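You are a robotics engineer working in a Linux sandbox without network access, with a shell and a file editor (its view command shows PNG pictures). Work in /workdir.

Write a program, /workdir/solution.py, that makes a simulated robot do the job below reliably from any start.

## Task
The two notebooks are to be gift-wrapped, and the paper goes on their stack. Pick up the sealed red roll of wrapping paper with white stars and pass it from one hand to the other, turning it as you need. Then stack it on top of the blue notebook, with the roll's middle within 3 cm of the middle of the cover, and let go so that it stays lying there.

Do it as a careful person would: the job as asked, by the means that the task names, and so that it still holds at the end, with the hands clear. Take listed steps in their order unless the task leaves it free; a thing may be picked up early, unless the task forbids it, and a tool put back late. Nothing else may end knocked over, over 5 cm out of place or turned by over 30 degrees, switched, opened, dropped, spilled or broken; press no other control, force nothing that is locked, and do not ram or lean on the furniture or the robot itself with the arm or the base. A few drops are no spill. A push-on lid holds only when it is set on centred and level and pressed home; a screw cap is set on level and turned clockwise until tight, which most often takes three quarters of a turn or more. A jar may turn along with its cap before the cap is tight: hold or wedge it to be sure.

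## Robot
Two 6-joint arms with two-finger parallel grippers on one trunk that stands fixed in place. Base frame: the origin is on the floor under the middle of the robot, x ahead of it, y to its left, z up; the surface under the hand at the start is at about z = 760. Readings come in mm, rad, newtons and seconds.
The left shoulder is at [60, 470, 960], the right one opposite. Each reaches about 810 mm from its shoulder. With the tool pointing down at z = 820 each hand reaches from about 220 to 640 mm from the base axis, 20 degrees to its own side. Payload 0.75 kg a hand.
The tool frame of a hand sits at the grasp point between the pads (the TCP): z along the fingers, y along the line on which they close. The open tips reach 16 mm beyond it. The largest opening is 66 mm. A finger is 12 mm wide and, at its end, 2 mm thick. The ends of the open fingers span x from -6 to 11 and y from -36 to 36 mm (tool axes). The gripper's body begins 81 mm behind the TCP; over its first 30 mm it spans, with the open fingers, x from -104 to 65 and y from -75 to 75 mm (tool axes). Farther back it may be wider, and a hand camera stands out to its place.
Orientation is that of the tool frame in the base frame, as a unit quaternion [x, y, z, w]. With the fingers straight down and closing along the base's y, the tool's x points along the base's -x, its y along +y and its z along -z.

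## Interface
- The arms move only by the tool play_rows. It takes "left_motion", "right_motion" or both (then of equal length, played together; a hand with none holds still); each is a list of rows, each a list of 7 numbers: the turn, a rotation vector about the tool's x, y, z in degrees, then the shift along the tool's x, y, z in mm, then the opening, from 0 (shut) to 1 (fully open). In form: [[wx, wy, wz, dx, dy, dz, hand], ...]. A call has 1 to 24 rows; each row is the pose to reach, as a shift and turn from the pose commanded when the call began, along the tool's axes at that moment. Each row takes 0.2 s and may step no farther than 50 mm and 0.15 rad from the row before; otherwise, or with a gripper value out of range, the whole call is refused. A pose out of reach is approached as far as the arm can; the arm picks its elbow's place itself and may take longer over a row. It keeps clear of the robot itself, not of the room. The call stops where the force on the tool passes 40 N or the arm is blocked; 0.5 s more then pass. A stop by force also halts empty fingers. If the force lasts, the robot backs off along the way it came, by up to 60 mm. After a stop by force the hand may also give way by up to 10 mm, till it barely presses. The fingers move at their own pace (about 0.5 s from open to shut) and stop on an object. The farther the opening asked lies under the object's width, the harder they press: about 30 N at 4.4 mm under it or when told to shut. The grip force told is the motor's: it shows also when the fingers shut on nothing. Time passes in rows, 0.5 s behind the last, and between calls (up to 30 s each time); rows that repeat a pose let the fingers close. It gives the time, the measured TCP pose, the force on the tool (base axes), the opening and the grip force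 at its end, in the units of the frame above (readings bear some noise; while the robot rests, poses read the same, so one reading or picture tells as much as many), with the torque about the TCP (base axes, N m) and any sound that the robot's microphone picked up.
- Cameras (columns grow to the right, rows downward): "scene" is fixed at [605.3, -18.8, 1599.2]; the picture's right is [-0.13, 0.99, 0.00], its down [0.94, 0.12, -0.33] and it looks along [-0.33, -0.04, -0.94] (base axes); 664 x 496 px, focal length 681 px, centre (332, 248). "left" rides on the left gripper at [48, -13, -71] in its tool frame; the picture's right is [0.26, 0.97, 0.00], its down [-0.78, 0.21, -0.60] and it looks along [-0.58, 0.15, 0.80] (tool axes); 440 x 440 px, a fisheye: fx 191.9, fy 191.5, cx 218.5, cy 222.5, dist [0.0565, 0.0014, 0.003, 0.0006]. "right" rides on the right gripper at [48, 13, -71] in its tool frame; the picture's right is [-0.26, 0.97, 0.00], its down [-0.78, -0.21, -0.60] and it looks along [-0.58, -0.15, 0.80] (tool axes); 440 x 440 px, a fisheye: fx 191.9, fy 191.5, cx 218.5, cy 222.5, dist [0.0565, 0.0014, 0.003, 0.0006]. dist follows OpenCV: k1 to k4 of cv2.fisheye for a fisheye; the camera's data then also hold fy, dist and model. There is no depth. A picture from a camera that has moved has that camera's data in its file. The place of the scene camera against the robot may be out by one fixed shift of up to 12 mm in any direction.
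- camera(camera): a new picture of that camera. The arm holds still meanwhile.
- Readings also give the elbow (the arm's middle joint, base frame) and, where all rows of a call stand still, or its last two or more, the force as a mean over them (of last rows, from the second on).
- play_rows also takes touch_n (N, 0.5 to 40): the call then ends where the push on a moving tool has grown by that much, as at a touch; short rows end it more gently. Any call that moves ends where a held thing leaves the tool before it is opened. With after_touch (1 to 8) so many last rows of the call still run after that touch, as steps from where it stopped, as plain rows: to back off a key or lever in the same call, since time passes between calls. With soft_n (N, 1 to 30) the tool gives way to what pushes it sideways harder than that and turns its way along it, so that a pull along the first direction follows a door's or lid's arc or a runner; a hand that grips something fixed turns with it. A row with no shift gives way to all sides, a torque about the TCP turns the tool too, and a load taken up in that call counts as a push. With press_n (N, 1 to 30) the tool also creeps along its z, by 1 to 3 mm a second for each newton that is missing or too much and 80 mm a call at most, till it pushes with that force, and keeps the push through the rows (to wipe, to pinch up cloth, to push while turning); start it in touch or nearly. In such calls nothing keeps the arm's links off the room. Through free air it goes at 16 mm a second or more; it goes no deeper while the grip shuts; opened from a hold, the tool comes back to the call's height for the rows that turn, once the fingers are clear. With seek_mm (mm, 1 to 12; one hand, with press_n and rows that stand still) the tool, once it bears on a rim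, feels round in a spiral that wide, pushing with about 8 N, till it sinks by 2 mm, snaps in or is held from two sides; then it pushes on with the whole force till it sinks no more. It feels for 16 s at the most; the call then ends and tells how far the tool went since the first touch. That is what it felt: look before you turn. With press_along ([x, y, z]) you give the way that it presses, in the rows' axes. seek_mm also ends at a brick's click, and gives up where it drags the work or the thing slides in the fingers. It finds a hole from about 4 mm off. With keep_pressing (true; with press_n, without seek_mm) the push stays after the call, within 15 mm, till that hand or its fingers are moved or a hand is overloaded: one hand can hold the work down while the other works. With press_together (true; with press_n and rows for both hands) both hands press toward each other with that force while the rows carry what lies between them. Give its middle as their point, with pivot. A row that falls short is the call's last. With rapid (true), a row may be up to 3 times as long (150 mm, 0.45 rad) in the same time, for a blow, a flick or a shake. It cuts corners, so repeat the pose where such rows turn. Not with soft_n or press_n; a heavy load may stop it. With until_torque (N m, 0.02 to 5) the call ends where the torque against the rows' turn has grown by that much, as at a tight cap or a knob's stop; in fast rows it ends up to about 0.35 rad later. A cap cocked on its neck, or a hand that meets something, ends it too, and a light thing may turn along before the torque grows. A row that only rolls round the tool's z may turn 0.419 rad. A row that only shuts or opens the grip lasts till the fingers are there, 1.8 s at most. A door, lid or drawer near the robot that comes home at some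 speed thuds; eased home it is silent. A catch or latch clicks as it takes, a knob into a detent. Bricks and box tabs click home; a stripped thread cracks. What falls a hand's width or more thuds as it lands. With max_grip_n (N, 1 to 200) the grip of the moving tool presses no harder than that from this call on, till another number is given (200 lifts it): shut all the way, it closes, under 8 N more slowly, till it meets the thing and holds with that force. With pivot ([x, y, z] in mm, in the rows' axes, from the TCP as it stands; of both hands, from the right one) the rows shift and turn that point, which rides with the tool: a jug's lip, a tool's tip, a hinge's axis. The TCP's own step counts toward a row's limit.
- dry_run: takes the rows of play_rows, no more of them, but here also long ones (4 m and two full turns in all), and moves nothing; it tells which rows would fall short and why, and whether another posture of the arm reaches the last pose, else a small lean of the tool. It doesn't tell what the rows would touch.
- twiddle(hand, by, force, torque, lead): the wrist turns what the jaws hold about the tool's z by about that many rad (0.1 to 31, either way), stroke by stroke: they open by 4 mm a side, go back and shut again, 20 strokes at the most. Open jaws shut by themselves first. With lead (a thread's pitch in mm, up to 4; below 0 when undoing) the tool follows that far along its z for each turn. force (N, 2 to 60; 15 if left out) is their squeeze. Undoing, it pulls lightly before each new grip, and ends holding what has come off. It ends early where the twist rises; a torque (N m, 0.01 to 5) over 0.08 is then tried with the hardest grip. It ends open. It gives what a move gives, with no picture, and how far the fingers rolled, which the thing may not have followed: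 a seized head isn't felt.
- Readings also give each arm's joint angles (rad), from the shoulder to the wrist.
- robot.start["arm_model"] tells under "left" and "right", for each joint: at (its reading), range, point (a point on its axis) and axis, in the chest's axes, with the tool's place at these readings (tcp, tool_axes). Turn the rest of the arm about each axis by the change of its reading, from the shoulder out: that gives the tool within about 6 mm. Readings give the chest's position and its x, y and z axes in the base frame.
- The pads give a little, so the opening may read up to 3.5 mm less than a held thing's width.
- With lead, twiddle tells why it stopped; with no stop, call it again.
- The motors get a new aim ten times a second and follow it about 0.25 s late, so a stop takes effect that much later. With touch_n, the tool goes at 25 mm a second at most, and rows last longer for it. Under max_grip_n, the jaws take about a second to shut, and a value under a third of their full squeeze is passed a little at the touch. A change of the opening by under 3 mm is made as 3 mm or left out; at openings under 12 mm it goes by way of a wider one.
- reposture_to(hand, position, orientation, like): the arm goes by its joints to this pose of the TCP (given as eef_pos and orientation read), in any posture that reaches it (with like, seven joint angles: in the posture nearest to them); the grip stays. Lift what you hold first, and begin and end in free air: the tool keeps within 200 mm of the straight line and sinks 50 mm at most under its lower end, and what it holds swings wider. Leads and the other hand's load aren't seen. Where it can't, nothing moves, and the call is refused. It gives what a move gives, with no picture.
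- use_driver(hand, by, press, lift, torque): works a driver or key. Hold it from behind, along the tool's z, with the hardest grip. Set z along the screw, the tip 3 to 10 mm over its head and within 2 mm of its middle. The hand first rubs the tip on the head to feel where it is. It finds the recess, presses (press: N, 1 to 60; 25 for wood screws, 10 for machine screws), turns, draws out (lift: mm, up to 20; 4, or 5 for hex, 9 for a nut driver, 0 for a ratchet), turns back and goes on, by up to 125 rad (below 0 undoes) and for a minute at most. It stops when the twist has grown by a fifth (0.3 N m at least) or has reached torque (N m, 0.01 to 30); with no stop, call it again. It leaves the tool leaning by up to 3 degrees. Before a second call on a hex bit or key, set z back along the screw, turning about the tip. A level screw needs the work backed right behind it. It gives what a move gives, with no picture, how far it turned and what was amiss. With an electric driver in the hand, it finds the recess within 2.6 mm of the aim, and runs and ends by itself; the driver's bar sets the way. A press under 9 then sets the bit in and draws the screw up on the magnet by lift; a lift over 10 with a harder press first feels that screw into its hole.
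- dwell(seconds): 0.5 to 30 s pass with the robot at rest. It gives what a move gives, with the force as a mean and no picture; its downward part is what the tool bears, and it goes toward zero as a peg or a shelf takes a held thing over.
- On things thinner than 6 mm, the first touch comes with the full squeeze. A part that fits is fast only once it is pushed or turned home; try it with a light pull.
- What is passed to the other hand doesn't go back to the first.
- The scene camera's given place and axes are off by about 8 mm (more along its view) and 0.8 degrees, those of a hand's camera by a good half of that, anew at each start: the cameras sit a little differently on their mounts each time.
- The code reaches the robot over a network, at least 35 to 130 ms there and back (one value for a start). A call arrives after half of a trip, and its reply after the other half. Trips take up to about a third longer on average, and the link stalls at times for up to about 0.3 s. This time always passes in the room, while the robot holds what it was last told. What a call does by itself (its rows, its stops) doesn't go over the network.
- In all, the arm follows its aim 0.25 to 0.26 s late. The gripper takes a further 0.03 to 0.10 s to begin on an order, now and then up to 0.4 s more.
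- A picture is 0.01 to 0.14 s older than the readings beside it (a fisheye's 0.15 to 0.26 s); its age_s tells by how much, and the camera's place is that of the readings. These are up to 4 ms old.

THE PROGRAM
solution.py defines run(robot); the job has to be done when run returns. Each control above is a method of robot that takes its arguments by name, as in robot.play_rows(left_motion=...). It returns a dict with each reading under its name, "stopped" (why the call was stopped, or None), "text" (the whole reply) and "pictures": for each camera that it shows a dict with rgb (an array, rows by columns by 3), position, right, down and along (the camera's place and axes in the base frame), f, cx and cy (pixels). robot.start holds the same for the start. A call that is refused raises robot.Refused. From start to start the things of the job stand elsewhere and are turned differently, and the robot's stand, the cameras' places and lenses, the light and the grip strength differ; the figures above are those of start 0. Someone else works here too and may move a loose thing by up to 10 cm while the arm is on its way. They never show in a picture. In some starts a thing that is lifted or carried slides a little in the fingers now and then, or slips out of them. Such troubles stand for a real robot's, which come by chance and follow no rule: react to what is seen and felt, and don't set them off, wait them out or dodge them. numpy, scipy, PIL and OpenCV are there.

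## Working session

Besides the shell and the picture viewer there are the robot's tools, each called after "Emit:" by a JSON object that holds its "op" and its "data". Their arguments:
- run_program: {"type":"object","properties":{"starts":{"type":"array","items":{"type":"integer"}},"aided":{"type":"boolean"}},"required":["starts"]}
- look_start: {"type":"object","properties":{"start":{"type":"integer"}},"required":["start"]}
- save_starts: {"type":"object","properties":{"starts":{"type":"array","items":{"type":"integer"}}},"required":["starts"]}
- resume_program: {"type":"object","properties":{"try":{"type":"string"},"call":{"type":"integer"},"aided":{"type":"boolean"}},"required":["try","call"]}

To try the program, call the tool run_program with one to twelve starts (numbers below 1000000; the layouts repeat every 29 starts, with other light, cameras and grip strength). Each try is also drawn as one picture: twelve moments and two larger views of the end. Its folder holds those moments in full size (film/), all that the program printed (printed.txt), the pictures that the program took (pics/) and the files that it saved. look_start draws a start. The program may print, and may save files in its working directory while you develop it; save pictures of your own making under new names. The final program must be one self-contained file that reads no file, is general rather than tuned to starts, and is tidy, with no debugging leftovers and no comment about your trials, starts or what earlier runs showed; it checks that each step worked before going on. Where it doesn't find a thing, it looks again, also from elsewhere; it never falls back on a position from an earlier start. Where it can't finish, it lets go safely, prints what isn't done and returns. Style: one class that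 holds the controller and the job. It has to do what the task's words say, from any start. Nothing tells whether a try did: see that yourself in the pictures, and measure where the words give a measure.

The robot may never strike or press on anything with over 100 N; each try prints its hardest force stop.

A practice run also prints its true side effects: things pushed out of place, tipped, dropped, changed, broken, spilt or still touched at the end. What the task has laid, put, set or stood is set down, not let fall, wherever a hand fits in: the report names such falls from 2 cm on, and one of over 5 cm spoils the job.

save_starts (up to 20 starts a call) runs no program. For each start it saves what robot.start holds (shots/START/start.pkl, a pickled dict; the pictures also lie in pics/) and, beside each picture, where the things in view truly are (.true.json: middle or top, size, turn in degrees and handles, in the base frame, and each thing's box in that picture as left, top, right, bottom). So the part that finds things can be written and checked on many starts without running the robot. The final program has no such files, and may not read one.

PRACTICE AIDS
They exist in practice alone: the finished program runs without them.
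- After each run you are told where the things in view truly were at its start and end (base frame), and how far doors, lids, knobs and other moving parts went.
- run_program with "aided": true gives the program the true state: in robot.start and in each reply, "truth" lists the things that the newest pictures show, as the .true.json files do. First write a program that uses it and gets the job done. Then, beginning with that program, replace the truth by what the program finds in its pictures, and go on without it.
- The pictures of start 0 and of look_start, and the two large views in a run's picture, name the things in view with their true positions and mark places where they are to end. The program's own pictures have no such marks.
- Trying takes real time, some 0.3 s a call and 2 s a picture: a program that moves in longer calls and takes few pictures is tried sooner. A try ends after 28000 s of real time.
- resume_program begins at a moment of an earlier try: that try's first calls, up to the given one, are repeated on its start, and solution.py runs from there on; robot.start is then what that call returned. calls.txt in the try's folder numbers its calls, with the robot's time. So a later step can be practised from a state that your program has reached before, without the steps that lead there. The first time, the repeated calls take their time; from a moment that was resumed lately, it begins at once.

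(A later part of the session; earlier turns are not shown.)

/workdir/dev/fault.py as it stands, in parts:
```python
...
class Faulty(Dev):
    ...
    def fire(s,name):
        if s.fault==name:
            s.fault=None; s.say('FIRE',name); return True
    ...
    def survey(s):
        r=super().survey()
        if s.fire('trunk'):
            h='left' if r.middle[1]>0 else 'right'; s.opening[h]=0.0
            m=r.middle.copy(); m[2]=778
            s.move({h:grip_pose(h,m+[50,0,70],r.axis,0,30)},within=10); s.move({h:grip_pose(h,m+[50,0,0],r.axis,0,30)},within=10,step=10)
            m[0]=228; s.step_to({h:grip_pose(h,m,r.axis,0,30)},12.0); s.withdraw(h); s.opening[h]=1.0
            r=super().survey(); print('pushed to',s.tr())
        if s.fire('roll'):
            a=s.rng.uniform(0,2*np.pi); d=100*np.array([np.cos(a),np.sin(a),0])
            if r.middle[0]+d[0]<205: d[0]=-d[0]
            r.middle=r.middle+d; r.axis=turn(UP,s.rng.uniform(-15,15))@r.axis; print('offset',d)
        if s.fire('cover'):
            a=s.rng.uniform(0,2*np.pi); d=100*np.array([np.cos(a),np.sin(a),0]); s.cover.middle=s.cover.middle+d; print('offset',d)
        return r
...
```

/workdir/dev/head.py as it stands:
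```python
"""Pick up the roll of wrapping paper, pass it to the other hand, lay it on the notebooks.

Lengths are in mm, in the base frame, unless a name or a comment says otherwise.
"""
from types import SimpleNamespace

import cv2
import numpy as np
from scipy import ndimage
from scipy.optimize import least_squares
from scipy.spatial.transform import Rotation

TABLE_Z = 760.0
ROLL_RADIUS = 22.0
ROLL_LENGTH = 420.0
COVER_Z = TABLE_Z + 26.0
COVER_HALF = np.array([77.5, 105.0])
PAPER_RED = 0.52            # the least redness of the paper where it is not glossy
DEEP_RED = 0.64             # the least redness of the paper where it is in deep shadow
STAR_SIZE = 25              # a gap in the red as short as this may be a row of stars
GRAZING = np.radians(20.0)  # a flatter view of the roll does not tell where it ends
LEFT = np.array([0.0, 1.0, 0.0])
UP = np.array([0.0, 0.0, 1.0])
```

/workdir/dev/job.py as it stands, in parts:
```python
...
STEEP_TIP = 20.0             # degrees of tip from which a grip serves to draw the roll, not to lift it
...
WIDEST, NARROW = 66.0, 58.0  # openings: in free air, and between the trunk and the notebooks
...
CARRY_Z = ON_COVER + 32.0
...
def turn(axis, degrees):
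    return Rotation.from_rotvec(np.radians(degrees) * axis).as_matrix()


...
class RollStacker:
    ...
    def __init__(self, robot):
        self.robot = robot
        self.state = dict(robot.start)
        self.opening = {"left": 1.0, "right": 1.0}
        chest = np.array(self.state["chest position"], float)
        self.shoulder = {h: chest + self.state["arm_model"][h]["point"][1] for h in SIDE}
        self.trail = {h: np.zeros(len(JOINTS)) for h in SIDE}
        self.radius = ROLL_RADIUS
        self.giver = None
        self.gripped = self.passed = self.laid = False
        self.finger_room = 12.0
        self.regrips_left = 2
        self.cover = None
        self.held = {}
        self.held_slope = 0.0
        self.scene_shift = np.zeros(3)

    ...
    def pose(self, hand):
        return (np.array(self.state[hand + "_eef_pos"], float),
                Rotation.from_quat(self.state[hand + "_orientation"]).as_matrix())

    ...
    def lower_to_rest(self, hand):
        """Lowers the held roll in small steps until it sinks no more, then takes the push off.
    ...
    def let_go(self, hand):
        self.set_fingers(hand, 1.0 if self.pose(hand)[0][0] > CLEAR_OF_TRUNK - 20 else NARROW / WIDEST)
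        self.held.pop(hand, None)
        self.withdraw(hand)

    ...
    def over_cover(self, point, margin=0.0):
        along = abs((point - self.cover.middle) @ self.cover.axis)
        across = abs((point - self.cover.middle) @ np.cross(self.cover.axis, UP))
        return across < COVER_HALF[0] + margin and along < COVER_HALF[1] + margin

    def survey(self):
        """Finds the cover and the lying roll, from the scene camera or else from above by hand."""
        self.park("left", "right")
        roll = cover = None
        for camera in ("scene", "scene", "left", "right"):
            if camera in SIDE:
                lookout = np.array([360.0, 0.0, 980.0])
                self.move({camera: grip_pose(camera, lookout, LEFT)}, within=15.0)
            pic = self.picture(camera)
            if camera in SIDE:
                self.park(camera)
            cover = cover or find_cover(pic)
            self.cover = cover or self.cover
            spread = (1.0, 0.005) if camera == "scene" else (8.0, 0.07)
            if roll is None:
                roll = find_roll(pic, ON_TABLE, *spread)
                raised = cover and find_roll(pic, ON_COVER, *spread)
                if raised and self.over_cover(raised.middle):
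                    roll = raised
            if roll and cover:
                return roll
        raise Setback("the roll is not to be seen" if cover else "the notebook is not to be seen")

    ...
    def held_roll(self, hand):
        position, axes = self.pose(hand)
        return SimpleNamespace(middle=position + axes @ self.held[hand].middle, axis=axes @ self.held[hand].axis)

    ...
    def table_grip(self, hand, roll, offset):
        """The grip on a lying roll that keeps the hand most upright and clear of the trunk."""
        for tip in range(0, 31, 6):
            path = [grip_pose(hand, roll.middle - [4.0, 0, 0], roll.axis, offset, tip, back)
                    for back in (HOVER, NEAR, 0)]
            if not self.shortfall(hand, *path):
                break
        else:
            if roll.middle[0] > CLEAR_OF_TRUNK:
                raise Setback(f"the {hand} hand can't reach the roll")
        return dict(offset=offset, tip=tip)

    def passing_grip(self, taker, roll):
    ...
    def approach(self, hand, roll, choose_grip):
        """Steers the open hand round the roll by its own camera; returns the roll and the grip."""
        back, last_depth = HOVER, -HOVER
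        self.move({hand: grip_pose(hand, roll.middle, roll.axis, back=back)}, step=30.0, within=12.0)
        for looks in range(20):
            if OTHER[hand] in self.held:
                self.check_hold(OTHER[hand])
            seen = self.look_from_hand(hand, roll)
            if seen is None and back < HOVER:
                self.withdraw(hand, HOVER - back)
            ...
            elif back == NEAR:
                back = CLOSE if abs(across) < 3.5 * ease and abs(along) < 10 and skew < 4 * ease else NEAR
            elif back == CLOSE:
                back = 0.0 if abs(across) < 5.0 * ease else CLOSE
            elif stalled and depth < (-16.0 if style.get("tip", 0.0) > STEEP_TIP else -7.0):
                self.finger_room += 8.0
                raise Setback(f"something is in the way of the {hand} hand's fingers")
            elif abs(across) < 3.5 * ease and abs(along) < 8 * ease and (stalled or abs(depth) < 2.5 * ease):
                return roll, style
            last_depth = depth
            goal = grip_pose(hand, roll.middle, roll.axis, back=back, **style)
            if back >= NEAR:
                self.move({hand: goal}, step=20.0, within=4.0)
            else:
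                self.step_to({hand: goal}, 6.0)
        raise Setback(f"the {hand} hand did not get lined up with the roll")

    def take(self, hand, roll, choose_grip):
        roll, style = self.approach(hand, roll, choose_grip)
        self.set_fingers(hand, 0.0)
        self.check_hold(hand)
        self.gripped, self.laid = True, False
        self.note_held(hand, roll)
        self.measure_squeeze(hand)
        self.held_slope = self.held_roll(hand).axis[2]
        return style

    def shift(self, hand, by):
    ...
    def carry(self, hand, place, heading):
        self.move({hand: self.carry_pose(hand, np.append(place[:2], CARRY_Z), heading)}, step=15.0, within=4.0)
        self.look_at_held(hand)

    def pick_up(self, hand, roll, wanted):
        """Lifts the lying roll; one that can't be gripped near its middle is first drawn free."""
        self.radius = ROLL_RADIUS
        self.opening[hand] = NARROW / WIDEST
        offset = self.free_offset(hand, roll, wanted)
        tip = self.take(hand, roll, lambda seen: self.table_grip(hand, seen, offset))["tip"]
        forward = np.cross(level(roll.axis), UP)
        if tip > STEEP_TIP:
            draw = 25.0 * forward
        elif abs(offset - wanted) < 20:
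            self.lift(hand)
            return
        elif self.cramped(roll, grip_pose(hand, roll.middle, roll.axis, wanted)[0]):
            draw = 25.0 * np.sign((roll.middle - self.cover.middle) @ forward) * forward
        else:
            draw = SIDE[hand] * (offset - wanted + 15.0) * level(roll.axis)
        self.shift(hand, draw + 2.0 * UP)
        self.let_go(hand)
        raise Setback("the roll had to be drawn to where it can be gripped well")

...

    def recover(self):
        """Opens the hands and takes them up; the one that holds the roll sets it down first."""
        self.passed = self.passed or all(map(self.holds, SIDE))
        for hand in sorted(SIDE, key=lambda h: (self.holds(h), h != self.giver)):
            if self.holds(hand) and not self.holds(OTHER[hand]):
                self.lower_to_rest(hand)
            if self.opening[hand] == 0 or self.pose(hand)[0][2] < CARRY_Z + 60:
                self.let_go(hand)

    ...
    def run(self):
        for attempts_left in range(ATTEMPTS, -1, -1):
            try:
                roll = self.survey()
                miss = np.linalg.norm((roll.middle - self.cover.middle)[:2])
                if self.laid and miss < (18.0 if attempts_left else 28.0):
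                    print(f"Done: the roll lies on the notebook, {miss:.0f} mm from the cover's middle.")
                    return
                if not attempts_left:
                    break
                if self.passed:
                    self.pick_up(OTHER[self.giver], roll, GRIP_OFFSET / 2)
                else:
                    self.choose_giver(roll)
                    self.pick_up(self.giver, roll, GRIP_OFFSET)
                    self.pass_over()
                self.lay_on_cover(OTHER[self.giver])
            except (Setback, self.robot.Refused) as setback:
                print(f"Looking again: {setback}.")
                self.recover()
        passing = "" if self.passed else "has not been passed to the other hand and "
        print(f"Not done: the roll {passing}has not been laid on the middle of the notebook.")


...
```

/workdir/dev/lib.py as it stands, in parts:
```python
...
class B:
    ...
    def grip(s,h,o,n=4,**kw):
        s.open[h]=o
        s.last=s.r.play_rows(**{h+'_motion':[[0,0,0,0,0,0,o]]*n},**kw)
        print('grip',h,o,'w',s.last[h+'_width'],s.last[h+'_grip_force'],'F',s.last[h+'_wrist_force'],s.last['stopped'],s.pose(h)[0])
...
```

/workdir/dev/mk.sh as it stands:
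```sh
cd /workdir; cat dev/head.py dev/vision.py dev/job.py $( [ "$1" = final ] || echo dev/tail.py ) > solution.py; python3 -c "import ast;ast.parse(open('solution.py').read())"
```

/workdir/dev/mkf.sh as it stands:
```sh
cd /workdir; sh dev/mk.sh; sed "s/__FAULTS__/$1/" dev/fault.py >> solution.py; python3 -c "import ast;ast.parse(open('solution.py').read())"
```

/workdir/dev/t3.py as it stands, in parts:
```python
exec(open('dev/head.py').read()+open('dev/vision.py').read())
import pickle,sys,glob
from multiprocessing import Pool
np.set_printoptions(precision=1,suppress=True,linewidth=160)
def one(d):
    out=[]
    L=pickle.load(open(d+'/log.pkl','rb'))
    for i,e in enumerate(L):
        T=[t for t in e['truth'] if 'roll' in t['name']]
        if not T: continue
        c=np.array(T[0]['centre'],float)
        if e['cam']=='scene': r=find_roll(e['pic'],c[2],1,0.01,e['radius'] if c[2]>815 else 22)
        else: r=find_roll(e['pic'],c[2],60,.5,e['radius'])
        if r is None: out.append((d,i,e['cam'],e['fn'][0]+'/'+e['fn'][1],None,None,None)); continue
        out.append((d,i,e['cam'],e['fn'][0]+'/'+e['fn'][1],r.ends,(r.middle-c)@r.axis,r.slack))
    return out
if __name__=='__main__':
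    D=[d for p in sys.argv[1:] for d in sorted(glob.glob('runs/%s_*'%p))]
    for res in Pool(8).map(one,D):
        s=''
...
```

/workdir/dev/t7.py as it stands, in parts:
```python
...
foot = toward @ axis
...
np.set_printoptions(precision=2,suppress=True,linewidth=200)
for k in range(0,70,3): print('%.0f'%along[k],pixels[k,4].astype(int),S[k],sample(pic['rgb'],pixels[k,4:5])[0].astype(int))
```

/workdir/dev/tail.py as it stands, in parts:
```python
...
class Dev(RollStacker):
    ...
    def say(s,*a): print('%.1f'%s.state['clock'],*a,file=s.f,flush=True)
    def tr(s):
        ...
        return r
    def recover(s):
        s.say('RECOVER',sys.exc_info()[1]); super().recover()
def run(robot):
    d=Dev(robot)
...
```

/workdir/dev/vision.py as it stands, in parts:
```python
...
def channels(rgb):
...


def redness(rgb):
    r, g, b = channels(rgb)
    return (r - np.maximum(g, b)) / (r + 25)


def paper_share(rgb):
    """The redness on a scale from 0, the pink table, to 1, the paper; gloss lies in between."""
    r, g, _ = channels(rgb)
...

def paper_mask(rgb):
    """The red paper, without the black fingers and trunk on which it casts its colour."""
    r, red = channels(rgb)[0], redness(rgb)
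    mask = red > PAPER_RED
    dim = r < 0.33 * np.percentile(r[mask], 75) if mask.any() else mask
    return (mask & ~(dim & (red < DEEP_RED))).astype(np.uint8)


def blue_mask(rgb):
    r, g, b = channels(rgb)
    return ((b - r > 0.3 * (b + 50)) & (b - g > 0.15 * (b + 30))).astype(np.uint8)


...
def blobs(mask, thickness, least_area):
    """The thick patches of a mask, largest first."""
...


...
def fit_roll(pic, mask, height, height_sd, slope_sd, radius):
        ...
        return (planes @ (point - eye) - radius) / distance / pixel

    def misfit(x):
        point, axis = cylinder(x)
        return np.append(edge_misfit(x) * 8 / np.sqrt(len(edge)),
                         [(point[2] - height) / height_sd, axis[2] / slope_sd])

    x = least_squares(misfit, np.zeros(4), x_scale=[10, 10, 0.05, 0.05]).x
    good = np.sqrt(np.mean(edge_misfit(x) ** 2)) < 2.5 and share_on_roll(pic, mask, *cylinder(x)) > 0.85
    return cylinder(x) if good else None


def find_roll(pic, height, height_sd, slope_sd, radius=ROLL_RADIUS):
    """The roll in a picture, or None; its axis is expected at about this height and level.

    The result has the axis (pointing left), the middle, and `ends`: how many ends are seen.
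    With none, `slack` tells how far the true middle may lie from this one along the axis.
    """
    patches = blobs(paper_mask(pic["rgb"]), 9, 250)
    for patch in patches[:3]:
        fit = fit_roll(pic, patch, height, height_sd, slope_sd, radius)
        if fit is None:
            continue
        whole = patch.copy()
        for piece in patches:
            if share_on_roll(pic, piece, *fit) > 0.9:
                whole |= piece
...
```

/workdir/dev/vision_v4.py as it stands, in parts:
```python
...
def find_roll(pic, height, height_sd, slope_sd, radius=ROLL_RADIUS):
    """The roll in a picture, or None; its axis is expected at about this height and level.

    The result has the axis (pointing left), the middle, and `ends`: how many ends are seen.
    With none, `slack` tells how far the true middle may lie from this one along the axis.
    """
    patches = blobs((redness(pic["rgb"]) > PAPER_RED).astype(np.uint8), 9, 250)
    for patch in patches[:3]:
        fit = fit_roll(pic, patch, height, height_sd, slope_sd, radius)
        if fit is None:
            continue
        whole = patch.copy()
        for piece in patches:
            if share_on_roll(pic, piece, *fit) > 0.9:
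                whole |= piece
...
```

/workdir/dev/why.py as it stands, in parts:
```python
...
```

View /workdir/pics/a.png

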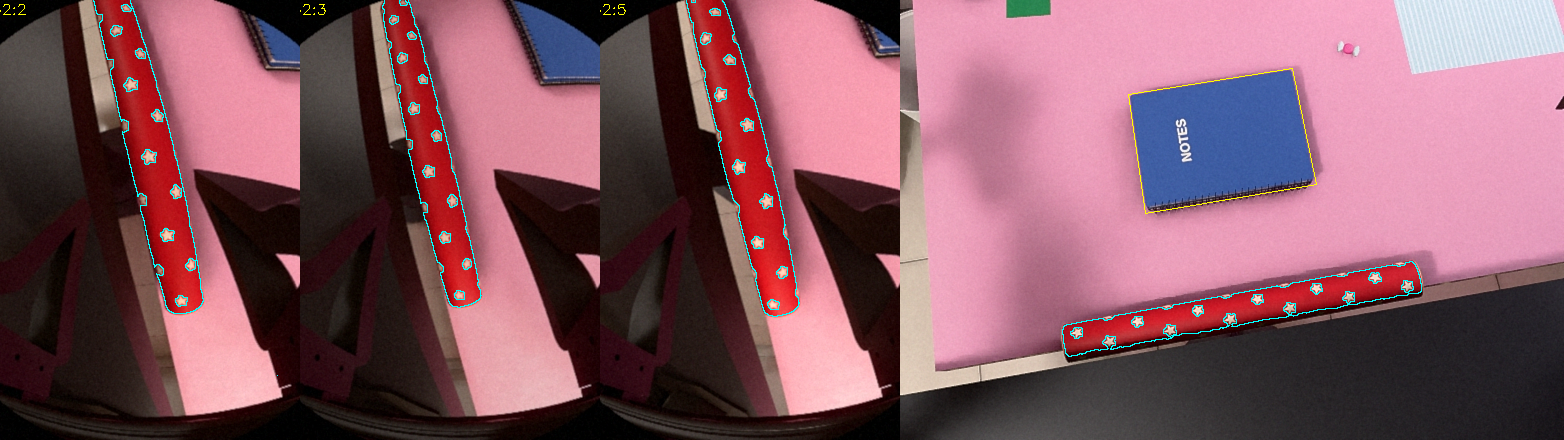

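```bash
cd /workdir && sed -i 's/r=find_roll(pic,787,60,.5,e\[.radius.\]); point,axis,radius=r.middle,r.axis,e\[.radius.\]/radius=e["radius"]; point,axis=fit_roll(pic,blobs(paper_mask(pic["rgb"]),9,250)[0],787,60,.5,radius); axis=axis*np.sign(axis[1])/; s/for k in range(0,70,3)/for k in range(0,330,14)/' dev/t7.py && python3 dev/t7.py 017_1052:2
```

```text
-479 [276 437] [ 0.14  0.1   0.03 -0.02  0.08  0.05  0.07  0.17  0.13] [18  3  2]
-465 [276 435] [0.06 0.14 0.14 0.06 0.04 0.06 0.18 0.12 0.05] [18  6  2]
-451 [275 432] [ 0.15  0.08  0.12  0.1   0.1   0.1  -0.01  0.    0.19] [20  6  4]
-437 [275 429] [0.02 0.13 0.08 0.06 0.08 0.03 0.1  0.13 0.33] [17  4  0]
-423 [275 427] [0.13 0.11 0.09 0.14 0.19 0.19 0.22 0.32 0.4 ] [23  4  3]
-409 [274 423] [0.31 0.35 0.29 0.19 0.24 0.36 0.38 0.46 0.37] [25  5  0]
-395 [273 420] [0.54 0.4  0.33 0.41 0.41 0.31 0.38 0.49 0.57] [46 10 11]
-381 [273 417] [ 0.01  0.4   0.58  0.52  0.53  0.59  0.53  0.07 -0.12] [36  2  2]
-367 [272 413] [-0.03 -0.03 -0.03 -0.02 -0.02 -0.05 -0.12 -0.1  -0.11] [176 124 129]
-353 [272 409] [-0.03 -0.04 -0.06 -0.07 -0.07 -0.09 -0.09 -0.1  -0.1 ] [248 176 184]
-339 [271 405] [ 0.   -0.02 -0.05 -0.07 -0.06 -0.08 -0.09 -0.08 -0.07] [251 177 184]
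-325 [270 400] [-0.   -0.01 -0.03 -0.05 -0.04 -0.07 -0.08 -0.08 -0.08] [250 174 181]
-311 [269 395] [-0.01 -0.03 -0.04 -0.05 -0.06 -0.07 -0.07 -0.07 -0.07] [253 178 186]
-297 [269 390] [ 0.01 -0.02 -0.04 -0.06 -0.07 -0.07 -0.07 -0.07 -0.08] [249 178 183]
-283 [268 385] [ 0.02 -0.   -0.03 -0.05 -0.07 -0.06 -0.07 -0.08 -0.06] [250 179 188]
-269 [267 379] [ 0.03  0.02 -0.02 -0.04 -0.06 -0.05 -0.05 -0.07 -0.07] [251 176 185]
-255 [266 372] [ 0.01 -0.01 -0.   -0.03 -0.04 -0.04 -0.05 -0.05 -0.06] [252 177 184]
-241 [264 365] [ 0.04 -0.01 -0.05 -0.05 -0.06 -0.05 -0.05 -0.05 -0.05] [248 172 183]
-227 [263 358] [ 0.05  0.02 -0.01 -0.04 -0.04 -0.04 -0.04 -0.04 -0.03] [247 171 179]
-213 [262 350] [ 0.04  0.02 -0.01 -0.04 -0.03 -0.02 -0.02  0.    0.01] [249 168 179]
-199 [260 341] [ 0.05  0.01 -0.02 -0.03 -0.01 -0.   -0.01 -0.   -0.02] [245 162 173]
-185 [258 332] [ 0.05  0.02 -0.01 -0.01 -0.02 -0.01 -0.01 -0.    0.  ] [248 166 179]
-171 [256 322] [ 0.07  0.04 -0.   -0.01 -0.01 -0.01 -0.    0.01  0.02] [252 167 179]
-157 [254 311] [0.38 0.84 0.99 0.98 0.86 0.87 0.93 0.93 0.9 ] [219  48  47]
```

```bash
cd /workdir && cp dev/vision.py dev/vision_v5.py && python3 - <<'EOF'
p='/workdir/dev/vision.py'
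s=open(p).read()
def rep(a,b):
    global s
    assert s.count(a)==1,a
    s=s.replace(a,b)
i=s.index('def paper_mask'); j=s.index('def blue_mask')
s=s[:i]+s[j:]
rep('''def redness(rgb):
    r, g, b = channels(rgb)
    return (r - np.maximum(g, b)) / (r + 25)
''','''def redness(rgb):
    """How red each pixel is; zero on the black robot, even where the paper casts its colour on it."""
    r, g, b = channels(rgb)
    red = (r - np.maximum(g, b)) / (r + 25)
    lit = np.percentile(r[red > PAPER_RED], 75) if red.max() > PAPER_RED else 0.0
    return np.where((r < lit / 3) & (red < DEEP_RED), 0.0, red)
''')
rep('''blobs(paper_mask(pic["rgb"]), 9, 250)''','''blobs((redness(pic["rgb"]) > PAPER_RED).astype(np.uint8), 9, 250)''')
rep('''** 2)) < 2.5 and''','''** 2)) < 4.5 and''')
open(p,'w').write(s)
EOF
sed -i 's/m=paper_mask(e\[.pic.\]\[.rgb.\])/m=(redness(e["pic"]["rgb"])>PAPER_RED).astype(np.uint8)/' dev/why.py
sed -i 's/Pool(8)/Pool(2)/' dev/t3.py; time python3 dev/t3.py 017 016 | cut -c1-330
```

```text
017_1045  s+0" s-0" r+3 r+10 r+6 r+5 r+6 r-9 s+0" r+5 r+3 r+1 r. r. r. r. l+18 l+13 l. l. l. l. l. s-3 l. s-2" l. s-2" s-2" s-2"
017_1047  s+3 s+3 r+5 r+7 r+5 r+7 r+5 r+3 r+3 r-0 r. r. r. r. l+6 l+7 l+11 l. l. l. l. l. s+1 l. s+4 s+4 s+3"
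017_1050  s-19" s-23 r+20 r. r. r. r. r. r. s-19" r+19 r+15 r+13 r+16 r. r. r. r. r. l+5 l+3 l+3 l. l. l. l. s-21 l. s-19 s-18 s-16"
017_1052  s-4 s-4 r+6 r-1 r-4" r-2 r-1 r-3 r+1 r-0 r-3" r-0 r-3 r-2 r-4" r-0 r-2 r-4" r-1 r+2 r+1 r. r. r. r. l-2 l-1 l-2 l-9 l+5 l. l. s-5 l-7 s-5 s-4 s-7"
017_1056  s+7" s+6" s+7" l+18" l+8 l. l. l. l. l. s+7" l+7 l+5 l+5 l. l. l. l. r+8 r+4 r. r. r. r. r. s+2 r. s+2 s+1 s+6"
016_1023  s-0" r-1 r-0 r. r. r. r. r. l-1 l+1 l+2 l. l. l. l. s+3 l. s+1 l-2 l-4 l-3 l-3 l. l. l. l. s+0 l. s+1 s+1 s-3"
016_1024  s+9 r+7 r+11 r+8 r+8 r. r. r+24 r. l-4 s+9 r+7 r+13 r+12 r+11 r+12 r+10 r. r!-67/37 s+8 r+8 r+6 r+4 r. r. r. r. l-3 l-9 l-5 l. l. l. l. l. s+3" l. s+6 s+7 s+3"
016_1025  s+9" r+2 r+2 r+3 r. r!-76/46 r. r. l+2 l+0 l+1 l+1 l. l-1 l+7 l-5 l-6 s+8 l-4 s+11" l-4 l-5 l-7 l-6 l-7 l. l. l. l. s+10 l. s+10 s+11 s+11"
016_1026  s-3 l-4 l-8 l-4 l-6 l-3 l-3 l. l. l. l. r-23 s-3 l-5 l-4 l-2 l. l. l. l. r-26 s-3 l-4 l-2 l-1 l. l. l. l. r-25 r-20 r-21 r-24 r-28 r. r. r. r. r. s-4 r. s-4 r+1 r. r. r. r. r. r. s-4 r+3 r. r. r. r. r. r. s-4 r+1 r. r. r. r. r. r. r. r. r. r. r. r. r. r. r. r. r. r. r. s-4 r+1 r+4 r. r. r. r. r. s-4 r+1 r. r. r. r. r. 
016_1027  s-1 l+2" l+3 l-1 l-2 l. l. l. l. r-1 r-3 r-3 r. r. r. r. s-0 r. s-2 s-1 s-1"
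016_1028  s+20" r+1 r-1 r-0 r. r. r. r. r. l+6 s+22 r+2 r+1 r+2 r. r. r. r. r. l+7 l+5 l+5 l+5 l+10 l+0 l+0 s+20 l-0 s+18 s+18 s+18"
016_1029  s+3" r. r-3 r+2 r+5 r. r!-69/52 r. r. l+4 l+8 l+12 l. l!+82/60 l. l. s+4 l. s+5 s+3 s+3"
016_1030  s+1" r+10 r+8 r+4 r+3 r. r. r. r. l-5 l-2 l-1 l. l. l. l. s+7 l. s+13 l. s+6 l. s+6 s+5 s+2"
016_1031  s-7" r-9 r-6 r-2 r. r. r. r. l-5 l-6 l-6 l-5 l. l. l. l. l. l. s-8" s-7" l-9 l-9 l-11 l-10 l. l. l. l. l. s-9" l. s-9" s-9" s-9"
016_1032  s-30" r+10 r+8 r+5 r+5 r. r. r. r. l+5 l+4 l. l. l. l. l. s-27 s-33" l+2 l+2 l. l. l. l. l. s-27 l. s-32" s-31" s-33"
real	1m23.401s
user	2m43.386s
sys	0m0.575s
```

```bash
cd /workdir && python3 - <<'EOF'
p='/workdir/dev/job.py'
s=open(p).read()
def rep(a,b):
    global s
    assert s.count(a)==1,a
    s=s.replace(a,b)
rep('''        """The grip on a lying roll that keeps the hand most upright and clear of the trunk."""
        for tip in range(0, 31, 6):
''','''        """The grip on a lying roll, with the hand tipped on as far as it takes to clear the trunk."""
        for tip in range(self.tip, 31, 6):
''')
rep('''        return dict(offset=offset, tip=tip)
''','''        self.tip = tip
        return dict(offset=offset, tip=tip)
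''')
rep('''        self.finger_room = 12.0
''','''        self.tip = 0
        self.finger_room = 12.0
''')
rep('''        self.radius = ROLL_RADIUS
        self.opening[hand] = NARROW / WIDEST
''','''        self.radius, self.tip = ROLL_RADIUS, 0
        self.opening[hand] = NARROW / WIDEST
''')
rep('''        tip = self.take(hand, roll, lambda seen: self.table_grip(hand, seen, offset))["tip"]
''','''        self.take(hand, roll, lambda seen: self.table_grip(hand, seen, offset))
''')
rep('''        if tip > STEEP_TIP:
            draw''','''        if self.tip > STEEP_TIP:
            draw''')
rep('''        roll, style = self.approach(hand, roll, choose_grip)
''','''        roll = self.approach(hand, roll, choose_grip)
''')
rep('''        self.held_slope = self.held_roll(hand).axis[2]
        return style
''','''        self.held_slope = self.held_roll(hand).axis[2]
''')
rep('''by its own camera; returns the roll and the grip."""''','''by its own camera; returns the roll as last seen."""''')
rep('''                return roll, style
''','''                return roll
''')
rep('''            try:
                roll = self.survey()
''','''            try:
                self.free_hands()
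                roll = self.survey()
''')
rep('''                print(f"Looking again: {setback}.")
                self.recover()
''','''                print(f"Looking again: {setback}.")
''')
rep('''    def recover(self):
        """Opens the hands and takes them up; the one that holds the roll sets it down first."""''','''    def free_hands(self):
        """Opens shut or low hands and takes them up; one that holds the roll sets it down first."""''')
rep('''self.pose(hand)[0][2] < CARRY_Z + 60:''','''self.pose(hand)[0][2] < CARRY_Z + 45:''')
open(p,'w').write(s)

p='/workdir/dev/tail.py'
s=open(p).read()
rep('''    def recover(s):
        s.say('RECOVER',sys.exc_info()[1]); super().recover()
''','''    def free_hands(s):
        s.say('FREE'); super().free_hands()
''')
open(p,'w').write(s)

p='/workdir/dev/fault.py'
s=open(p).read()
rep('''        if s.fire('roll'):''','''        if s.fire('move'):
            h='left' if r.middle[1]>0 else 'right'
            for _ in range(1000):
                a=s.rng.uniform(0,2*np.pi); m=r.middle+100*np.array([np.cos(a),np.sin(a),0]); ax=turn(UP,s.rng.uniform(-20,20))@r.axis
                P=[m+k*ax for k in range(-210,211,10)]
                if min(q[0] for q in P)>215 and not any(s.over_cover(q,30) for q in P) and abs(m[1])>abs(r.middle[1]): break
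            s.pick_up(h,r,19.0); s.carry(h,m,ax); s.lower_to_rest(h); s.let_go(h); s.gripped=False; s.radius=22.0; s.scene_shift[:]=0
            super().survey(); print('moved to',s.tr())
        if s.fire('roll'):''')
open(p,'w').write(s)
EOF
sh dev/mkf.sh "['move']"; python3 -c "print([(n,n%29) for n in (1044,1048,1051,1054,1057,1060,1061,1062)])"
```

```text
[(1044, 0), (1048, 4), (1051, 7), (1054, 10), (1057, 13), (1060, 16), (1061, 17), (1062, 18)]
```

Emit:
{"op": "run_program", "data": {"starts": [1044,1048,1051,1054,1057,1060,1061,1062], "aided": true}}

```text
start 1044: the program ran to its end; ended at 108 s after 98 calls; force stops 0; side effects: none; picture: runs/018_start1044/film.png
truly, at the start (base frame, mm): sealed wrapping paper roll middle [301.0, -141.0, 782.0], turned -90.0 degrees; notebook middle [461.0, -20.0, 779.0], turned 0.0 degrees; notebook middle [461.0, -20.0, 766.0], turned 0.0 degrees; bonbon charm middle [564.0, -210.0, 763.0], turned -117.0 degrees; striped card middle [675.0, -395.0, 760.0], its own corners [[525.0, -286.0, 760.0], [523.0, -500.0, 760.0], [820.0, -504.0, 760.0], [822.0, -289.0, 760.0]], 100% lying open
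truly, at the end (base frame, mm): sealed wrapping paper roll middle [463.0, -16.0, 808.0], turned -89.0 degrees; notebook middle [461.0, -20.0, 779.0], turned 0.0 degrees; bonbon charm middle [564.0, -210.0, 763.0], turned -117.0 degrees; striped card middle [675.0, -395.0, 760.0], its own corners [[525.0, -286.0, 760.0], [523.0, -500.0, 760.0], [820.0, -504.0, 760.0], [822.0, -289.0, 760.0]], 100% lying open; notebook middle [461.0, -20.0, 766.0], turned 0.0 degrees; ruler middle [714.0, -405.0, 761.0], turned -91.0 degrees
FAULT move
moved to T[ 298 -248  782] y-88 t0
Done: the roll lies on the notebook, 5 mm from the cover's middle.

start 1048: the program ran to its end; ended at 119 s after 106 calls; force stops 0; side effects: none; picture: runs/018_start1048/film.png
truly, at the start (base frame, mm): sealed wrapping paper roll middle [315.0, -114.0, 782.0], turned -90.0 degrees; notebook middle [443.0, -20.0, 779.0], turned 0.0 degrees; notebook middle [443.0, -20.0, 766.0], turned 0.0 degrees; bonbon charm middle [547.0, -210.0, 763.0], turned -117.0 degrees; striped card middle [675.0, -395.0, 760.0], its own corners [[525.0, -286.0, 760.0], [523.0, -500.0, 760.0], [820.0, -504.0, 760.0], [822.0, -289.0, 760.0]], 100% lying open; punch ram middle [760.0, 270.0, 793.0], slid to -0.0 (shut 0.0, open 10.0); paper strip middle [770.0, 200.0, 760.0], its own corners [[698.0, 236.0, 760.0], [693.0, 177.0, 760.0], [842.0, 164.0, 760.0], [847.0, 223.0, 760.0]], 100% lying open; punch lever middle [774.0, 270.0, 809.0], turned to -0.0 degrees (shut 0.0, open 12.0); ruler middle [714.0, -405.0, 761.0], turned -91.0 degrees
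truly, at the end (base frame, mm): sealed wrapping paper roll middle [449.0, -23.0, 808.0], turned -89.0 degrees; notebook middle [443.0, -20.0, 779.0], turned 0.0 degrees; bonbon charm middle [547.0, -210.0, 763.0], turned -117.0 degrees; striped card middle [675.0, -395.0, 760.0], its own corners [[525.0, -286.0, 760.0], [523.0, -500.0, 760.0], [820.0, -504.0, 760.0], [822.0, -289.0, 760.0]], 100% lying open; notebook middle [443.0, -20.0, 766.0], turned 0.0 degrees
truly, parts that move: punch ram slides from 0 (shut) to 10 (open) mm: -0 at the start, -0 to -0 on the way, -0 at the end; punch lever turns from 0 (shut) to 12 (open) degrees: -0 at the start, -0 to -0 on the way, -0 at the end
FAULT move
moved to T[ 279 -209  782] y-100 t0
Looking again: the left hand can't reach the roll.
Done: the roll lies on the notebook, 7 mm from the cover's middle.

start 1051: the program ran to its end; ended at 133 s after 114 calls; force stops 0; side effects: none; picture: runs/018_start1051/film.png
truly, at the start (base frame, mm): sealed wrapping paper roll middle [306.0, 103.0, 782.0], turned -90.0 degrees; notebook middle [450.0, 57.0, 779.0], turned 0.0 degrees; notebook middle [450.0, 57.0, 766.0], turned 0.0 degrees; bonbon charm middle [554.0, -133.0, 763.0], turned -117.0 degrees; punch ram middle [710.0, 220.0, 793.0], slid to -0.0 (shut 0.0, open 10.0); punch lever middle [724.0, 220.0, 809.0], turned to -0.0 degrees (shut 0.0, open 12.0); circle punch middle [731.0, 220.0, 782.0], turned -90.0 degrees; paper strip middle [720.0, 150.0, 760.0], its own corners [[648.0, 186.0, 760.0], [643.0, 127.0, 760.0], [792.0, 114.0, 760.0], [797.0, 173.0, 760.0]], 100% lying open
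truly, at the end (base frame, mm): sealed wrapping paper roll middle [453.0, 61.0, 808.0], turned -86.0 degrees; notebook middle [458.0, 57.0, 779.0], turned 3.0 degrees; striped card middle [625.0, -445.0, 760.0], its own corners [[475.0, -336.0, 760.0], [473.0, -550.0, 760.0], [770.0, -554.0, 760.0], [772.0, -339.0, 760.0]], 100% lying open; bonbon charm middle [554.0, -133.0, 763.0], turned -117.0 degrees; notebook middle [452.0, 56.0, 766.0], turned 1.0 degrees; ruler middle [664.0, -455.0, 761.0], turned -91.0 degrees; graphite pencil middle [707.0, -413.0, 764.0], turned 106.0 degrees
truly, parts that move: punch ram slides from 0 (shut) to 10 (open) mm: -0 at the start, -0 to -0 on the way, -0 at the end; punch lever turns from 0 (shut) to 12 (open) degrees: -0 at the start, -0 to -0 on the way, -0 at the end
FAULT move
moved to T[297 177 782] y-74 t0
Done: the roll lies on the notebook, 8 mm from the cover's middle.

start 1054: the program ran to its end; ended at 114 s after 96 calls; force stops 0; side effects: none; picture: runs/018_start1054/film.png
truly, at the start (base frame, mm): sealed wrapping paper roll middle [279.0, -110.0, 782.0], turned -90.0 degrees; notebook middle [450.0, 58.0, 779.0], turned 0.0 degrees; notebook middle [450.0, 58.0, 766.0], turned 0.0 degrees; punch ram middle [710.0, 220.0, 793.0], slid to -0.0 (shut 0.0, open 10.0); bonbon charm middle [554.0, -132.0, 763.0], turned -117.0 degrees; punch lever middle [724.0, 220.0, 809.0], turned to -0.0 degrees (shut 0.0, open 12.0); paper strip middle [720.0, 150.0, 760.0], its own corners [[648.0, 186.0, 760.0], [643.0, 127.0, 760.0], [792.0, 113.0, 760.0], [797.0, 173.0, 760.0]], 100% lying open; circle punch middle [731.0, 220.0, 782.0], turned -90.0 degrees
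truly, at the end (base frame, mm): sealed wrapping paper roll middle [453.0, 60.0, 808.0], turned -87.0 degrees; notebook middle [450.0, 58.0, 779.0], turned 0.0 degrees; striped card middle [625.0, -446.0, 760.0], its own corners [[475.0, -336.0, 760.0], [473.0, -550.0, 760.0], [770.0, -554.0, 760.0], [772.0, -339.0, 760.0]], 100% lying open; bonbon charm middle [554.0, -132.0, 763.0], turned -117.0 degrees; notebook middle [450.0, 58.0, 766.0], turned 0.0 degrees; ruler middle [664.0, -455.0, 761.0], turned -91.0 degrees; graphite pencil middle [707.0, -413.0, 764.0], turned 106.0 degrees
truly, parts that move: punch ram slides from 0 (shut) to 10 (open) mm: -0 at the start, -0 to -0 on the way, -0 at the end; punch lever turns from 0 (shut) to 12 (open) degrees: -0 at the start, -0 to -0 on the way, -0 at the end
FAULT move
moved to T[ 302 -214  782] y-78 t0
Done: the roll lies on the notebook, 2 mm from the cover's middle.

start 1057: the program ran to its end; ended at 104 s after 93 calls; force stops 1, the hardest at 40 N; side effects: none; picture: runs/018_start1057/film.png
truly, at the start (base frame, mm): sealed wrapping paper roll middle [292.0, 140.0, 782.0], turned -90.0 degrees; notebook middle [450.0, 99.0, 779.0], turned 0.0 degrees; notebook middle [450.0, 99.0, 766.0], turned 0.0 degrees; punch ram middle [710.0, 220.0, 793.0], slid to -0.0 (shut 0.0, open 10.0); punch lever middle [724.0, 220.0, 809.0], turned to -0.0 degrees (shut 0.0, open 12.0); bonbon charm middle [554.0, -90.0, 763.0], turned -117.0 degrees; circle punch middle [731.0, 220.0, 782.0], turned -90.0 degrees; paper strip middle [720.0, 150.0, 760.0], its own corners [[648.0, 186.0, 760.0], [643.0, 127.0, 760.0], [792.0, 113.0, 760.0], [797.0, 173.0, 760.0]], 100% lying open
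truly, at the end (base frame, mm): sealed wrapping paper roll middle [452.0, 109.0, 808.0], turned -89.0 degrees; notebook middle [450.0, 99.0, 779.0], turned 0.0 degrees; notebook middle [450.0, 99.0, 766.0], turned 0.0 degrees; striped card middle [625.0, -446.0, 760.0], its own corners [[475.0, -336.0, 760.0], [473.0, -550.0, 760.0], [770.0, -554.0, 760.0], [772.0, -339.0, 760.0]], 100% lying open; ruler middle [664.0, -455.0, 761.0], turned -91.0 degrees; bonbon charm middle [554.0, -90.0, 763.0], turned -117.0 degrees; graphite pencil middle [707.0, -413.0, 764.0], turned 106.0 degrees
truly, parts that move: punch ram slides from 0 (shut) to 10 (open) mm: -0 at the start, -0 to -0 on the way, -0 at the end; punch lever turns from 0 (shut) to 12 (open) degrees: -0 at the start, -0 to -0 on the way, -0 at the end
FAULT move
Looking again: something is in the way of the left hand's fingers.
Done: the roll lies on the notebook, 10 mm from the cover's middle.

start 1060: the program ran to its end; ended at 112 s after 101 calls; force stops 0; side effects: none; picture: runs/018_start1060/film.png
truly, at the start (base frame, mm): sealed wrapping paper roll middle [319.0, 103.0, 782.0], turned -90.0 degrees; notebook middle [500.0, 45.0, 779.0], turned 0.0 degrees; notebook middle [500.0, 45.0, 766.0], turned 0.0 degrees; bonbon charm middle [604.0, -145.0, 763.0], turned -117.0 degrees; punch ram middle [760.0, 270.0, 793.0], slid to -0.0 (shut 0.0, open 10.0); punch lever middle [774.0, 270.0, 809.0], turned to -0.0 degrees (shut 0.0, open 12.0); paper strip middle [770.0, 200.0, 760.0], its own corners [[698.0, 236.0, 760.0], [693.0, 177.0, 760.0], [842.0, 163.0, 760.0], [847.0, 223.0, 760.0]], 100% lying open; circle punch middle [781.0, 270.0, 782.0], turned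 -90.0 degrees
truly, at the end (base frame, mm): sealed wrapping paper roll middle [504.0, 41.0, 808.0], turned -105.0 degrees; notebook middle [500.0, 45.0, 779.0], turned 0.0 degrees; notebook middle [500.0, 45.0, 766.0], turned 0.0 degrees; striped card middle [675.0, -396.0, 760.0], its own corners [[525.0, -286.0, 760.0], [523.0, -500.0, 760.0], [820.0, -504.0, 760.0], [822.0, -289.0, 760.0]], 100% lying open; bonbon charm middle [604.0, -145.0, 763.0], turned -117.0 degrees
truly, parts that move: punch ram slides from 0 (shut) to 10 (open) mm: -0 at the start, -0 to -0 on the way, -0 at the end; punch lever turns from 0 (shut) to 12 (open) degrees: -0 at the start, -0 to -0 on the way, -0 at the end
FAULT move
moved to T[344 170 782] y-77 t30
Done: the roll lies on the notebook, 4 mm from the cover's middle.

start 1061: the program ran to its end; ended at 101 s after 91 calls; force stops 0; side effects: none; picture: runs/018_start1061/film.png
truly, at the start (base frame, mm): sealed wrapping paper roll middle [246.0, -158.0, 782.0], turned -90.0 degrees; notebook middle [402.0, 30.0, 779.0], turned 0.0 degrees; bonbon charm middle [506.0, -160.0, 763.0], turned -117.0 degrees; notebook middle [402.0, 30.0, 766.0], turned 0.0 degrees; striped card middle [625.0, -346.0, 760.0], its own corners [[475.0, -236.0, 760.0], [473.0, -450.0, 760.0], [770.0, -454.0, 760.0], [772.0, -239.0, 760.0]], 100% lying open; ruler middle [664.0, -355.0, 761.0], turned -91.0 degrees; graphite pencil middle [707.0, -313.0, 764.0], turned 106.0 degrees; navy pencil middle [778.0, -94.0, 763.0], turned -151.0 degrees
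truly, at the end (base frame, mm): sealed wrapping paper roll middle [402.0, 29.0, 808.0], turned -88.0 degrees; notebook middle [402.0, 30.0, 779.0], turned 0.0 degrees; bonbon charm middle [506.0, -160.0, 763.0], turned -117.0 degrees; striped card middle [625.0, -346.0, 760.0], its own corners [[475.0, -236.0, 760.0], [473.0, -450.0, 760.0], [770.0, -454.0, 760.0], [772.0, -239.0, 760.0]], 100% lying open; notebook middle [402.0, 30.0, 766.0], turned 0.0 degrees; ruler middle [664.0, -355.0, 761.0], turned -91.0 degrees; paper burnisher middle [551.0, -685.0, 763.0], turned -4.0 degrees; graphite pencil middle [707.0, -313.0, 764.0], turned 106.0 degrees
truly, parts that move: punch ram slides from 0 (shut) to 10 (open) mm: -0 at the start, -0 to -0 on the way, -0 at the end; punch lever turns from 0 (shut) to 12 (open) degrees: -0 at the start, -0 to -0 on the way, -0 at the end
FAULT move
moved to T[ 299 -260  782] y-77 t30
Done: the roll lies on the notebook, 3 mm from the cover's middle.

start 1062: the program ran to its end; ended at 105 s after 93 calls; force stops 0; side effects: none; picture: runs/018_start1062/film.png
truly, at the start (base frame, mm): sealed wrapping paper roll middle [248.0, -28.0, 782.0], turned -90.0 degrees; notebook middle [450.0, 16.0, 779.0], turned 0.0 degrees; notebook middle [450.0, 16.0, 766.0], turned 0.0 degrees; bonbon charm middle [554.0, -174.0, 763.0], turned -117.0 degrees; striped card middle [625.0, -395.0, 760.0], its own corners [[475.0, -286.0, 760.0], [473.0, -500.0, 760.0], [770.0, -504.0, 760.0], [772.0, -289.0, 760.0]], 100% lying open; ruler middle [664.0, -405.0, 761.0], turned -91.0 degrees; navy pencil middle [778.0, -144.0, 763.0], turned -151.0 degrees; graphite pencil middle [707.0, -363.0, 764.0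], turned 106.0 degrees; coloured pencil middle [789.0, -147.0, 763.0], turned -151.0 degrees; coloured pencil middle [796.0, -152.0, 763.0], turned -150.0 degrees
truly, at the end (base frame, mm): sealed wrapping paper roll middle [454.0, 19.0, 808.0], turned -93.0 degrees; notebook middle [450.0, 16.0, 779.0], turned 0.0 degrees; bonbon charm middle [554.0, -174.0, 763.0], turned -117.0 degrees; striped card middle [625.0, -395.0, 760.0], its own corners [[475.0, -286.0, 760.0], [473.0, -500.0, 760.0], [770.0, -504.0, 760.0], [772.0, -289.0, 760.0]], 100% lying open; ruler middle [664.0, -405.0, 761.0], turned -91.0 degrees; notebook middle [450.0, 16.0, 766.0], turned 0.0 degrees; graphite pencil middle [707.0, -363.0, 764.0], turned 106.0 degrees
truly, parts that move: punch ram slides from 0 (shut) to 10 (open) mm: -0 at the start, -0 to -0 on the way, -0 at the end; punch lever turns from 0 (shut) to 12 (open) degrees: -0 at the start, -0 to -0 on the way, -0 at the end
FAULT move
moved to T[ 247 -144  782] y-78 t0
Done: the roll lies on the notebook, 4 mm from the cover's middle.
```

```bash
cd /workdir && grep -v "miss" runs/018_start1057/dev.txt | awk '$1<30' | cut -c1-260; echo; grep -v "miss\|play" runs/018_start1051/dev.txt | awk '$1<82' | cut -c1-170
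```

```text
0.0 FAULT move
0.0 FREE
4.0       play left 17 [100.7  37.   16.2] [] -> [309.  368.4 965.2] F [11.7 -1.9  1.4] w 65.9 0.0  
4.0       play right 17 [ -27.5 -297.    70.7] [] -> [ 310.  -368.1  962.8] F [13.6  1.7  2.3] w 65.9 0.1  
4.0 survey roll [287.7 160.  782.2] [-0.3 -0. ] 2 cover [448.5 118.  786. ] T[292 140 782] y-90 t0 [[450.0, 99.0, 779.0], [450.0, 99.0, 766.0]]
4.0 FIRE move
6.2       play left 6 [ 73.7  23.7 134.2] [] -> [286.8 246.1 877.4] F [-8.8  7.1  1.8] w 58.0 0.0  
6.2   take left 110.0 err [ -30.5   -0.4 -136.     2.3] roll [282.9 146.  760.5] [-2.  2.] 1 T[292 140 782] y-90 t0
7.8       play left 4 [33.9 -2.2 24.7] [] -> [288.8 206.8 867.3] F [-9.3  8.6  2.9] w 58.0 0.1  
9.0       play left 3 [-6.   9.2  3.1] [] -> [284.6 207.7 865.3] F [ 2.9 -1.   4.4] w 58.0 0.1  
9.0   take left 110.0 err [  -1.5    2.  -108.6    0.4] roll [284.3 145.  762.2] [-2.1  2. ] 1 T[292 140 782] y-90 t0
10.6       play left 4 [ 6.3 -7.6 52.2] [] -> [285.9 185.4 816.4] F [-6.8  8.   5.2] w 58.0 0.1  
10.6   take left 55.0 err [ -0.   -0.3 -53.3   1.1] roll [284.  145.  764.2] [-2.3  1.2] 0 T[292 140 782] y-90 t0
12.7       play left 6 [ 0.6  0.3 27.3] [] -> [285.7 173.4 792.5] F [-7.9  6.9  2.7] w 58.0 0.0  
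12.7   take left 26.0 err [  1.1  -0.9 -25.9   0.5] roll [283.7 145.  765.1] [-2.4  1. ] 0 T[292 140 782] y-90 t0
14.7       play left 6 [-1.1  1.1 25.9] [] -> [284.1 166.8 775.6] F [0.8 0.1 2.7] w 58.8 2.0 stopped in row 6 (left hand): the force on the tool passed its limit at 40 N (the readings 
14.7   take left 0.0 err [ 0.1  0.8 -7.2  1.4] roll [284.  145.  765.7] [-2.4  0.8] 0 T[292 140 782] y-90 t0
16.0       play left 3 [-0.2 -0.8  7.2] [] -> [284.4 166.6 775.7] F [-5.7 16.6 22.2] w 59.2 3.0  
16.0   take left 0.0 err [ 0.3  0.7 -7.1  1.3] roll [284.2 145.  765.9] [-2.4  0.7] 0 T[292 140 782] y-90 t0
16.0 FREE
18.8       play left 5 [0. 0. 0.] [] -> [285.1 167.  775.8] F [1.5 0.1 0.6] w 65.5 0.1  
20.2       play left 4 [ 13.7  -3.4 -20.8] [] -> [283.7 164.5 784.5] F [-3.2  1.  -9. ] w 65.5 0.0  
22.0       play left 6 [ -6.4   1.7 -33.2] [] -> [285.8 178.7 816.1] F [ 7.  -9.4 -9. ] w 65.5 0.1  
23.6       play left 5 [  3.1  -3.8 -81.5] [] -> [286.4 212.7 887.6] F [ -1.4  -0.5 -10.2] w 65.5 0.0  
25.6       play left 7 [-110.8  -13.7 -133.7] [] -> [309.6 366.2 962.8] F [-0.3 -2.1 -9.6] w 65.5 0.1  
25.6       play right 7 [1.3 4.3 0.5] [] -> [ 310.4 -368.1  962. ] F [-12.5  -1.9  -2.6] w 65.9 0.0  
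25.6 survey roll [287.6 160.  782.2] [-0.3 -0. ] 2 cover [448.5 118.  786. ] T[292 140 782] y-90 t0 [[450.0, 99.0, 779.0], [450.0, 99.0, 766.0]]
29.9       play right 17 [362.9 -24.  266.2] [] -> [290.7  69.5 871.5] F [ -9.4 -20.    0.8] w 58.0 0.0  

0.0 FAULT move
0.0 FREE
4.0 survey roll [318.5  86.4 782.8] [ 0.2 -0. ] 2 cover [468.   40.4 786. ] T[306 103 782] y-90 t0 [[450.0, 57.0, 779.0], [450.0, 57.0, 766.0]]
4.0 FIRE move
7.0   take left 110.0 err [  -5.8   -2.1 -118.6    3.7] roll [313.3 103.8 767.2] [-2.   3.1] 1 T[306 103 782] y-90 t0
9.0   take left 55.0 err [ -3.   -6.8 -54.5   1.1] roll [308.7 100.8 770. ] [-2.5  2.5] 1 T[306 103 782] y-90 t0
10.5   take left 55.0 err [ -0.7  -1.1 -54.2   0.2] roll [308.5  99.8 770.4] [-2.5  2.5] 1 T[306 103 782] y-90 t0
12.7   take left 26.0 err [ -1.1   0.2 -26.6   0.4] roll [306.4  99.9 771.1] [-2.8  2.3] 0 T[306 103 782] y-90 t0
14.7   take left 0.0 err [1.2 1.3 0.6 0.3] roll [308.8  99.7 771.5] [-3.1  2.2] 0 T[310 102 782] y-90 t0
16.8   held left off -15.9 foot [-1.4 -7.5  3.3] lean 25.0 w 36.5 32.1 d38.5 roll [315.6  99.3 770.8] [-3.6  2.1] T[317 100 783] y-91 t2
19.4   held left off -15.9 foot [-1.4 -7.5  3.2] lean 24.6 w 36.5 32.3 d38.5 roll [314.1 101.4 836.1] [-3.7  2.1] T[313 102 848] y-91 t3
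21.8   held left off -15.9 foot [-1.3 -7.8  3.1] lean 24.3 w 36.5 32.0 d38.5 roll [296.2 182.3 843.1] [14.6  1.3] T[297 182 852] y-73 t3
49.7 survey roll [308.5 164.6 782.9] [16.5 -0. ] 1 cover [476.   40.3 786. ] T[297 177 782] y-74 t0 [[458.0, 57.0, 779.0], [452.0, 56.0, 766.0]]
53.5   take right 110.0 err [ -5.2 -27.8 -95.9  15.7] roll [326.4  88.2 794.8] [15.7  2. ] 0 T[297 177 782] y-74 t0
55.4   take right 110.0 err [ -88.7   -3.1 -151.4    0.5] roll [301.3 182.6 797.1] [15.7  1.5] 1 T[297 177 782] y-74 t0
57.5   take right 110.0 err [   1.     2.7 -109.7    0.6] roll [298.1 182.7 796.3] [16.3  2. ] 1 T[297 177 782] y-74 t0
59.3   take right 55.0 err [ -1.2   1.  -56.4   1. ] roll [298.2 182.7 795.7] [16.1  2.2] 1 T[297 177 782] y-74 t0
61.6   take right 26.0 err [  1.   -1.  -26.9   0.3] roll [298.8 182.9 795.8] [16.1  2.2] 1 T[297 177 782] y-74 t0
63.6   take right 0.0 err [0.7 1.3 0.5 0.6] roll [298.1 182.7 794.8] [16.1  2.1] 0 T[297 177 782] y-74 t0
65.7   held right off 36.2 foot [-1.4  1.6  2.9] lean 25.4 w 36.9 31.6 d38.0 roll [301.3 183.6 794.4] [14.9  2.2] T[300 179 782] y-75 t0
68.0   held right off 36.2 foot [-1.5  1.3  3.2] lean 25.4 w 36.9 32.1 d38.0 roll [301.9 184.4 835.7] [15.1  1.8] T[301 180 823] y-75 t0
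71.7   held right off 36.2 foot [-1.6  1.2  3.4] lean 25.4 w 36.9 31.7 d38.0 roll [299.1  -1.6 840.9] [-0.1  2.1] T[295  -5 832] y-89 t1
76.0   take left 110.0 err [  10.4    7.2 -130.3    0.8] roll [307.7  -1.9 814.7] [0.1 3.4] 1 T[296  -5 832] y-89 t1
77.8   take left 55.0 err [ -0.4  -9.4 -51.4   0.9] roll [299.   -7.6 818.9] [-0.7  3. ] 1 T[296  -5 832] y-89 t1
79.3   take left 55.0 err [ -0.2   0.2 -54.1   0.6] roll [299.3  -4.9 819.7] [-0.6  2.5] 1 T[296  -6 833] y-89 t1
81.3   take left 26.0 err [  0.3  -2.5 -26.7   0.3] roll [296.8  -4.9 820.8] [-0.8  2.4] 1 T[296  -6 833] y-89 t1
```

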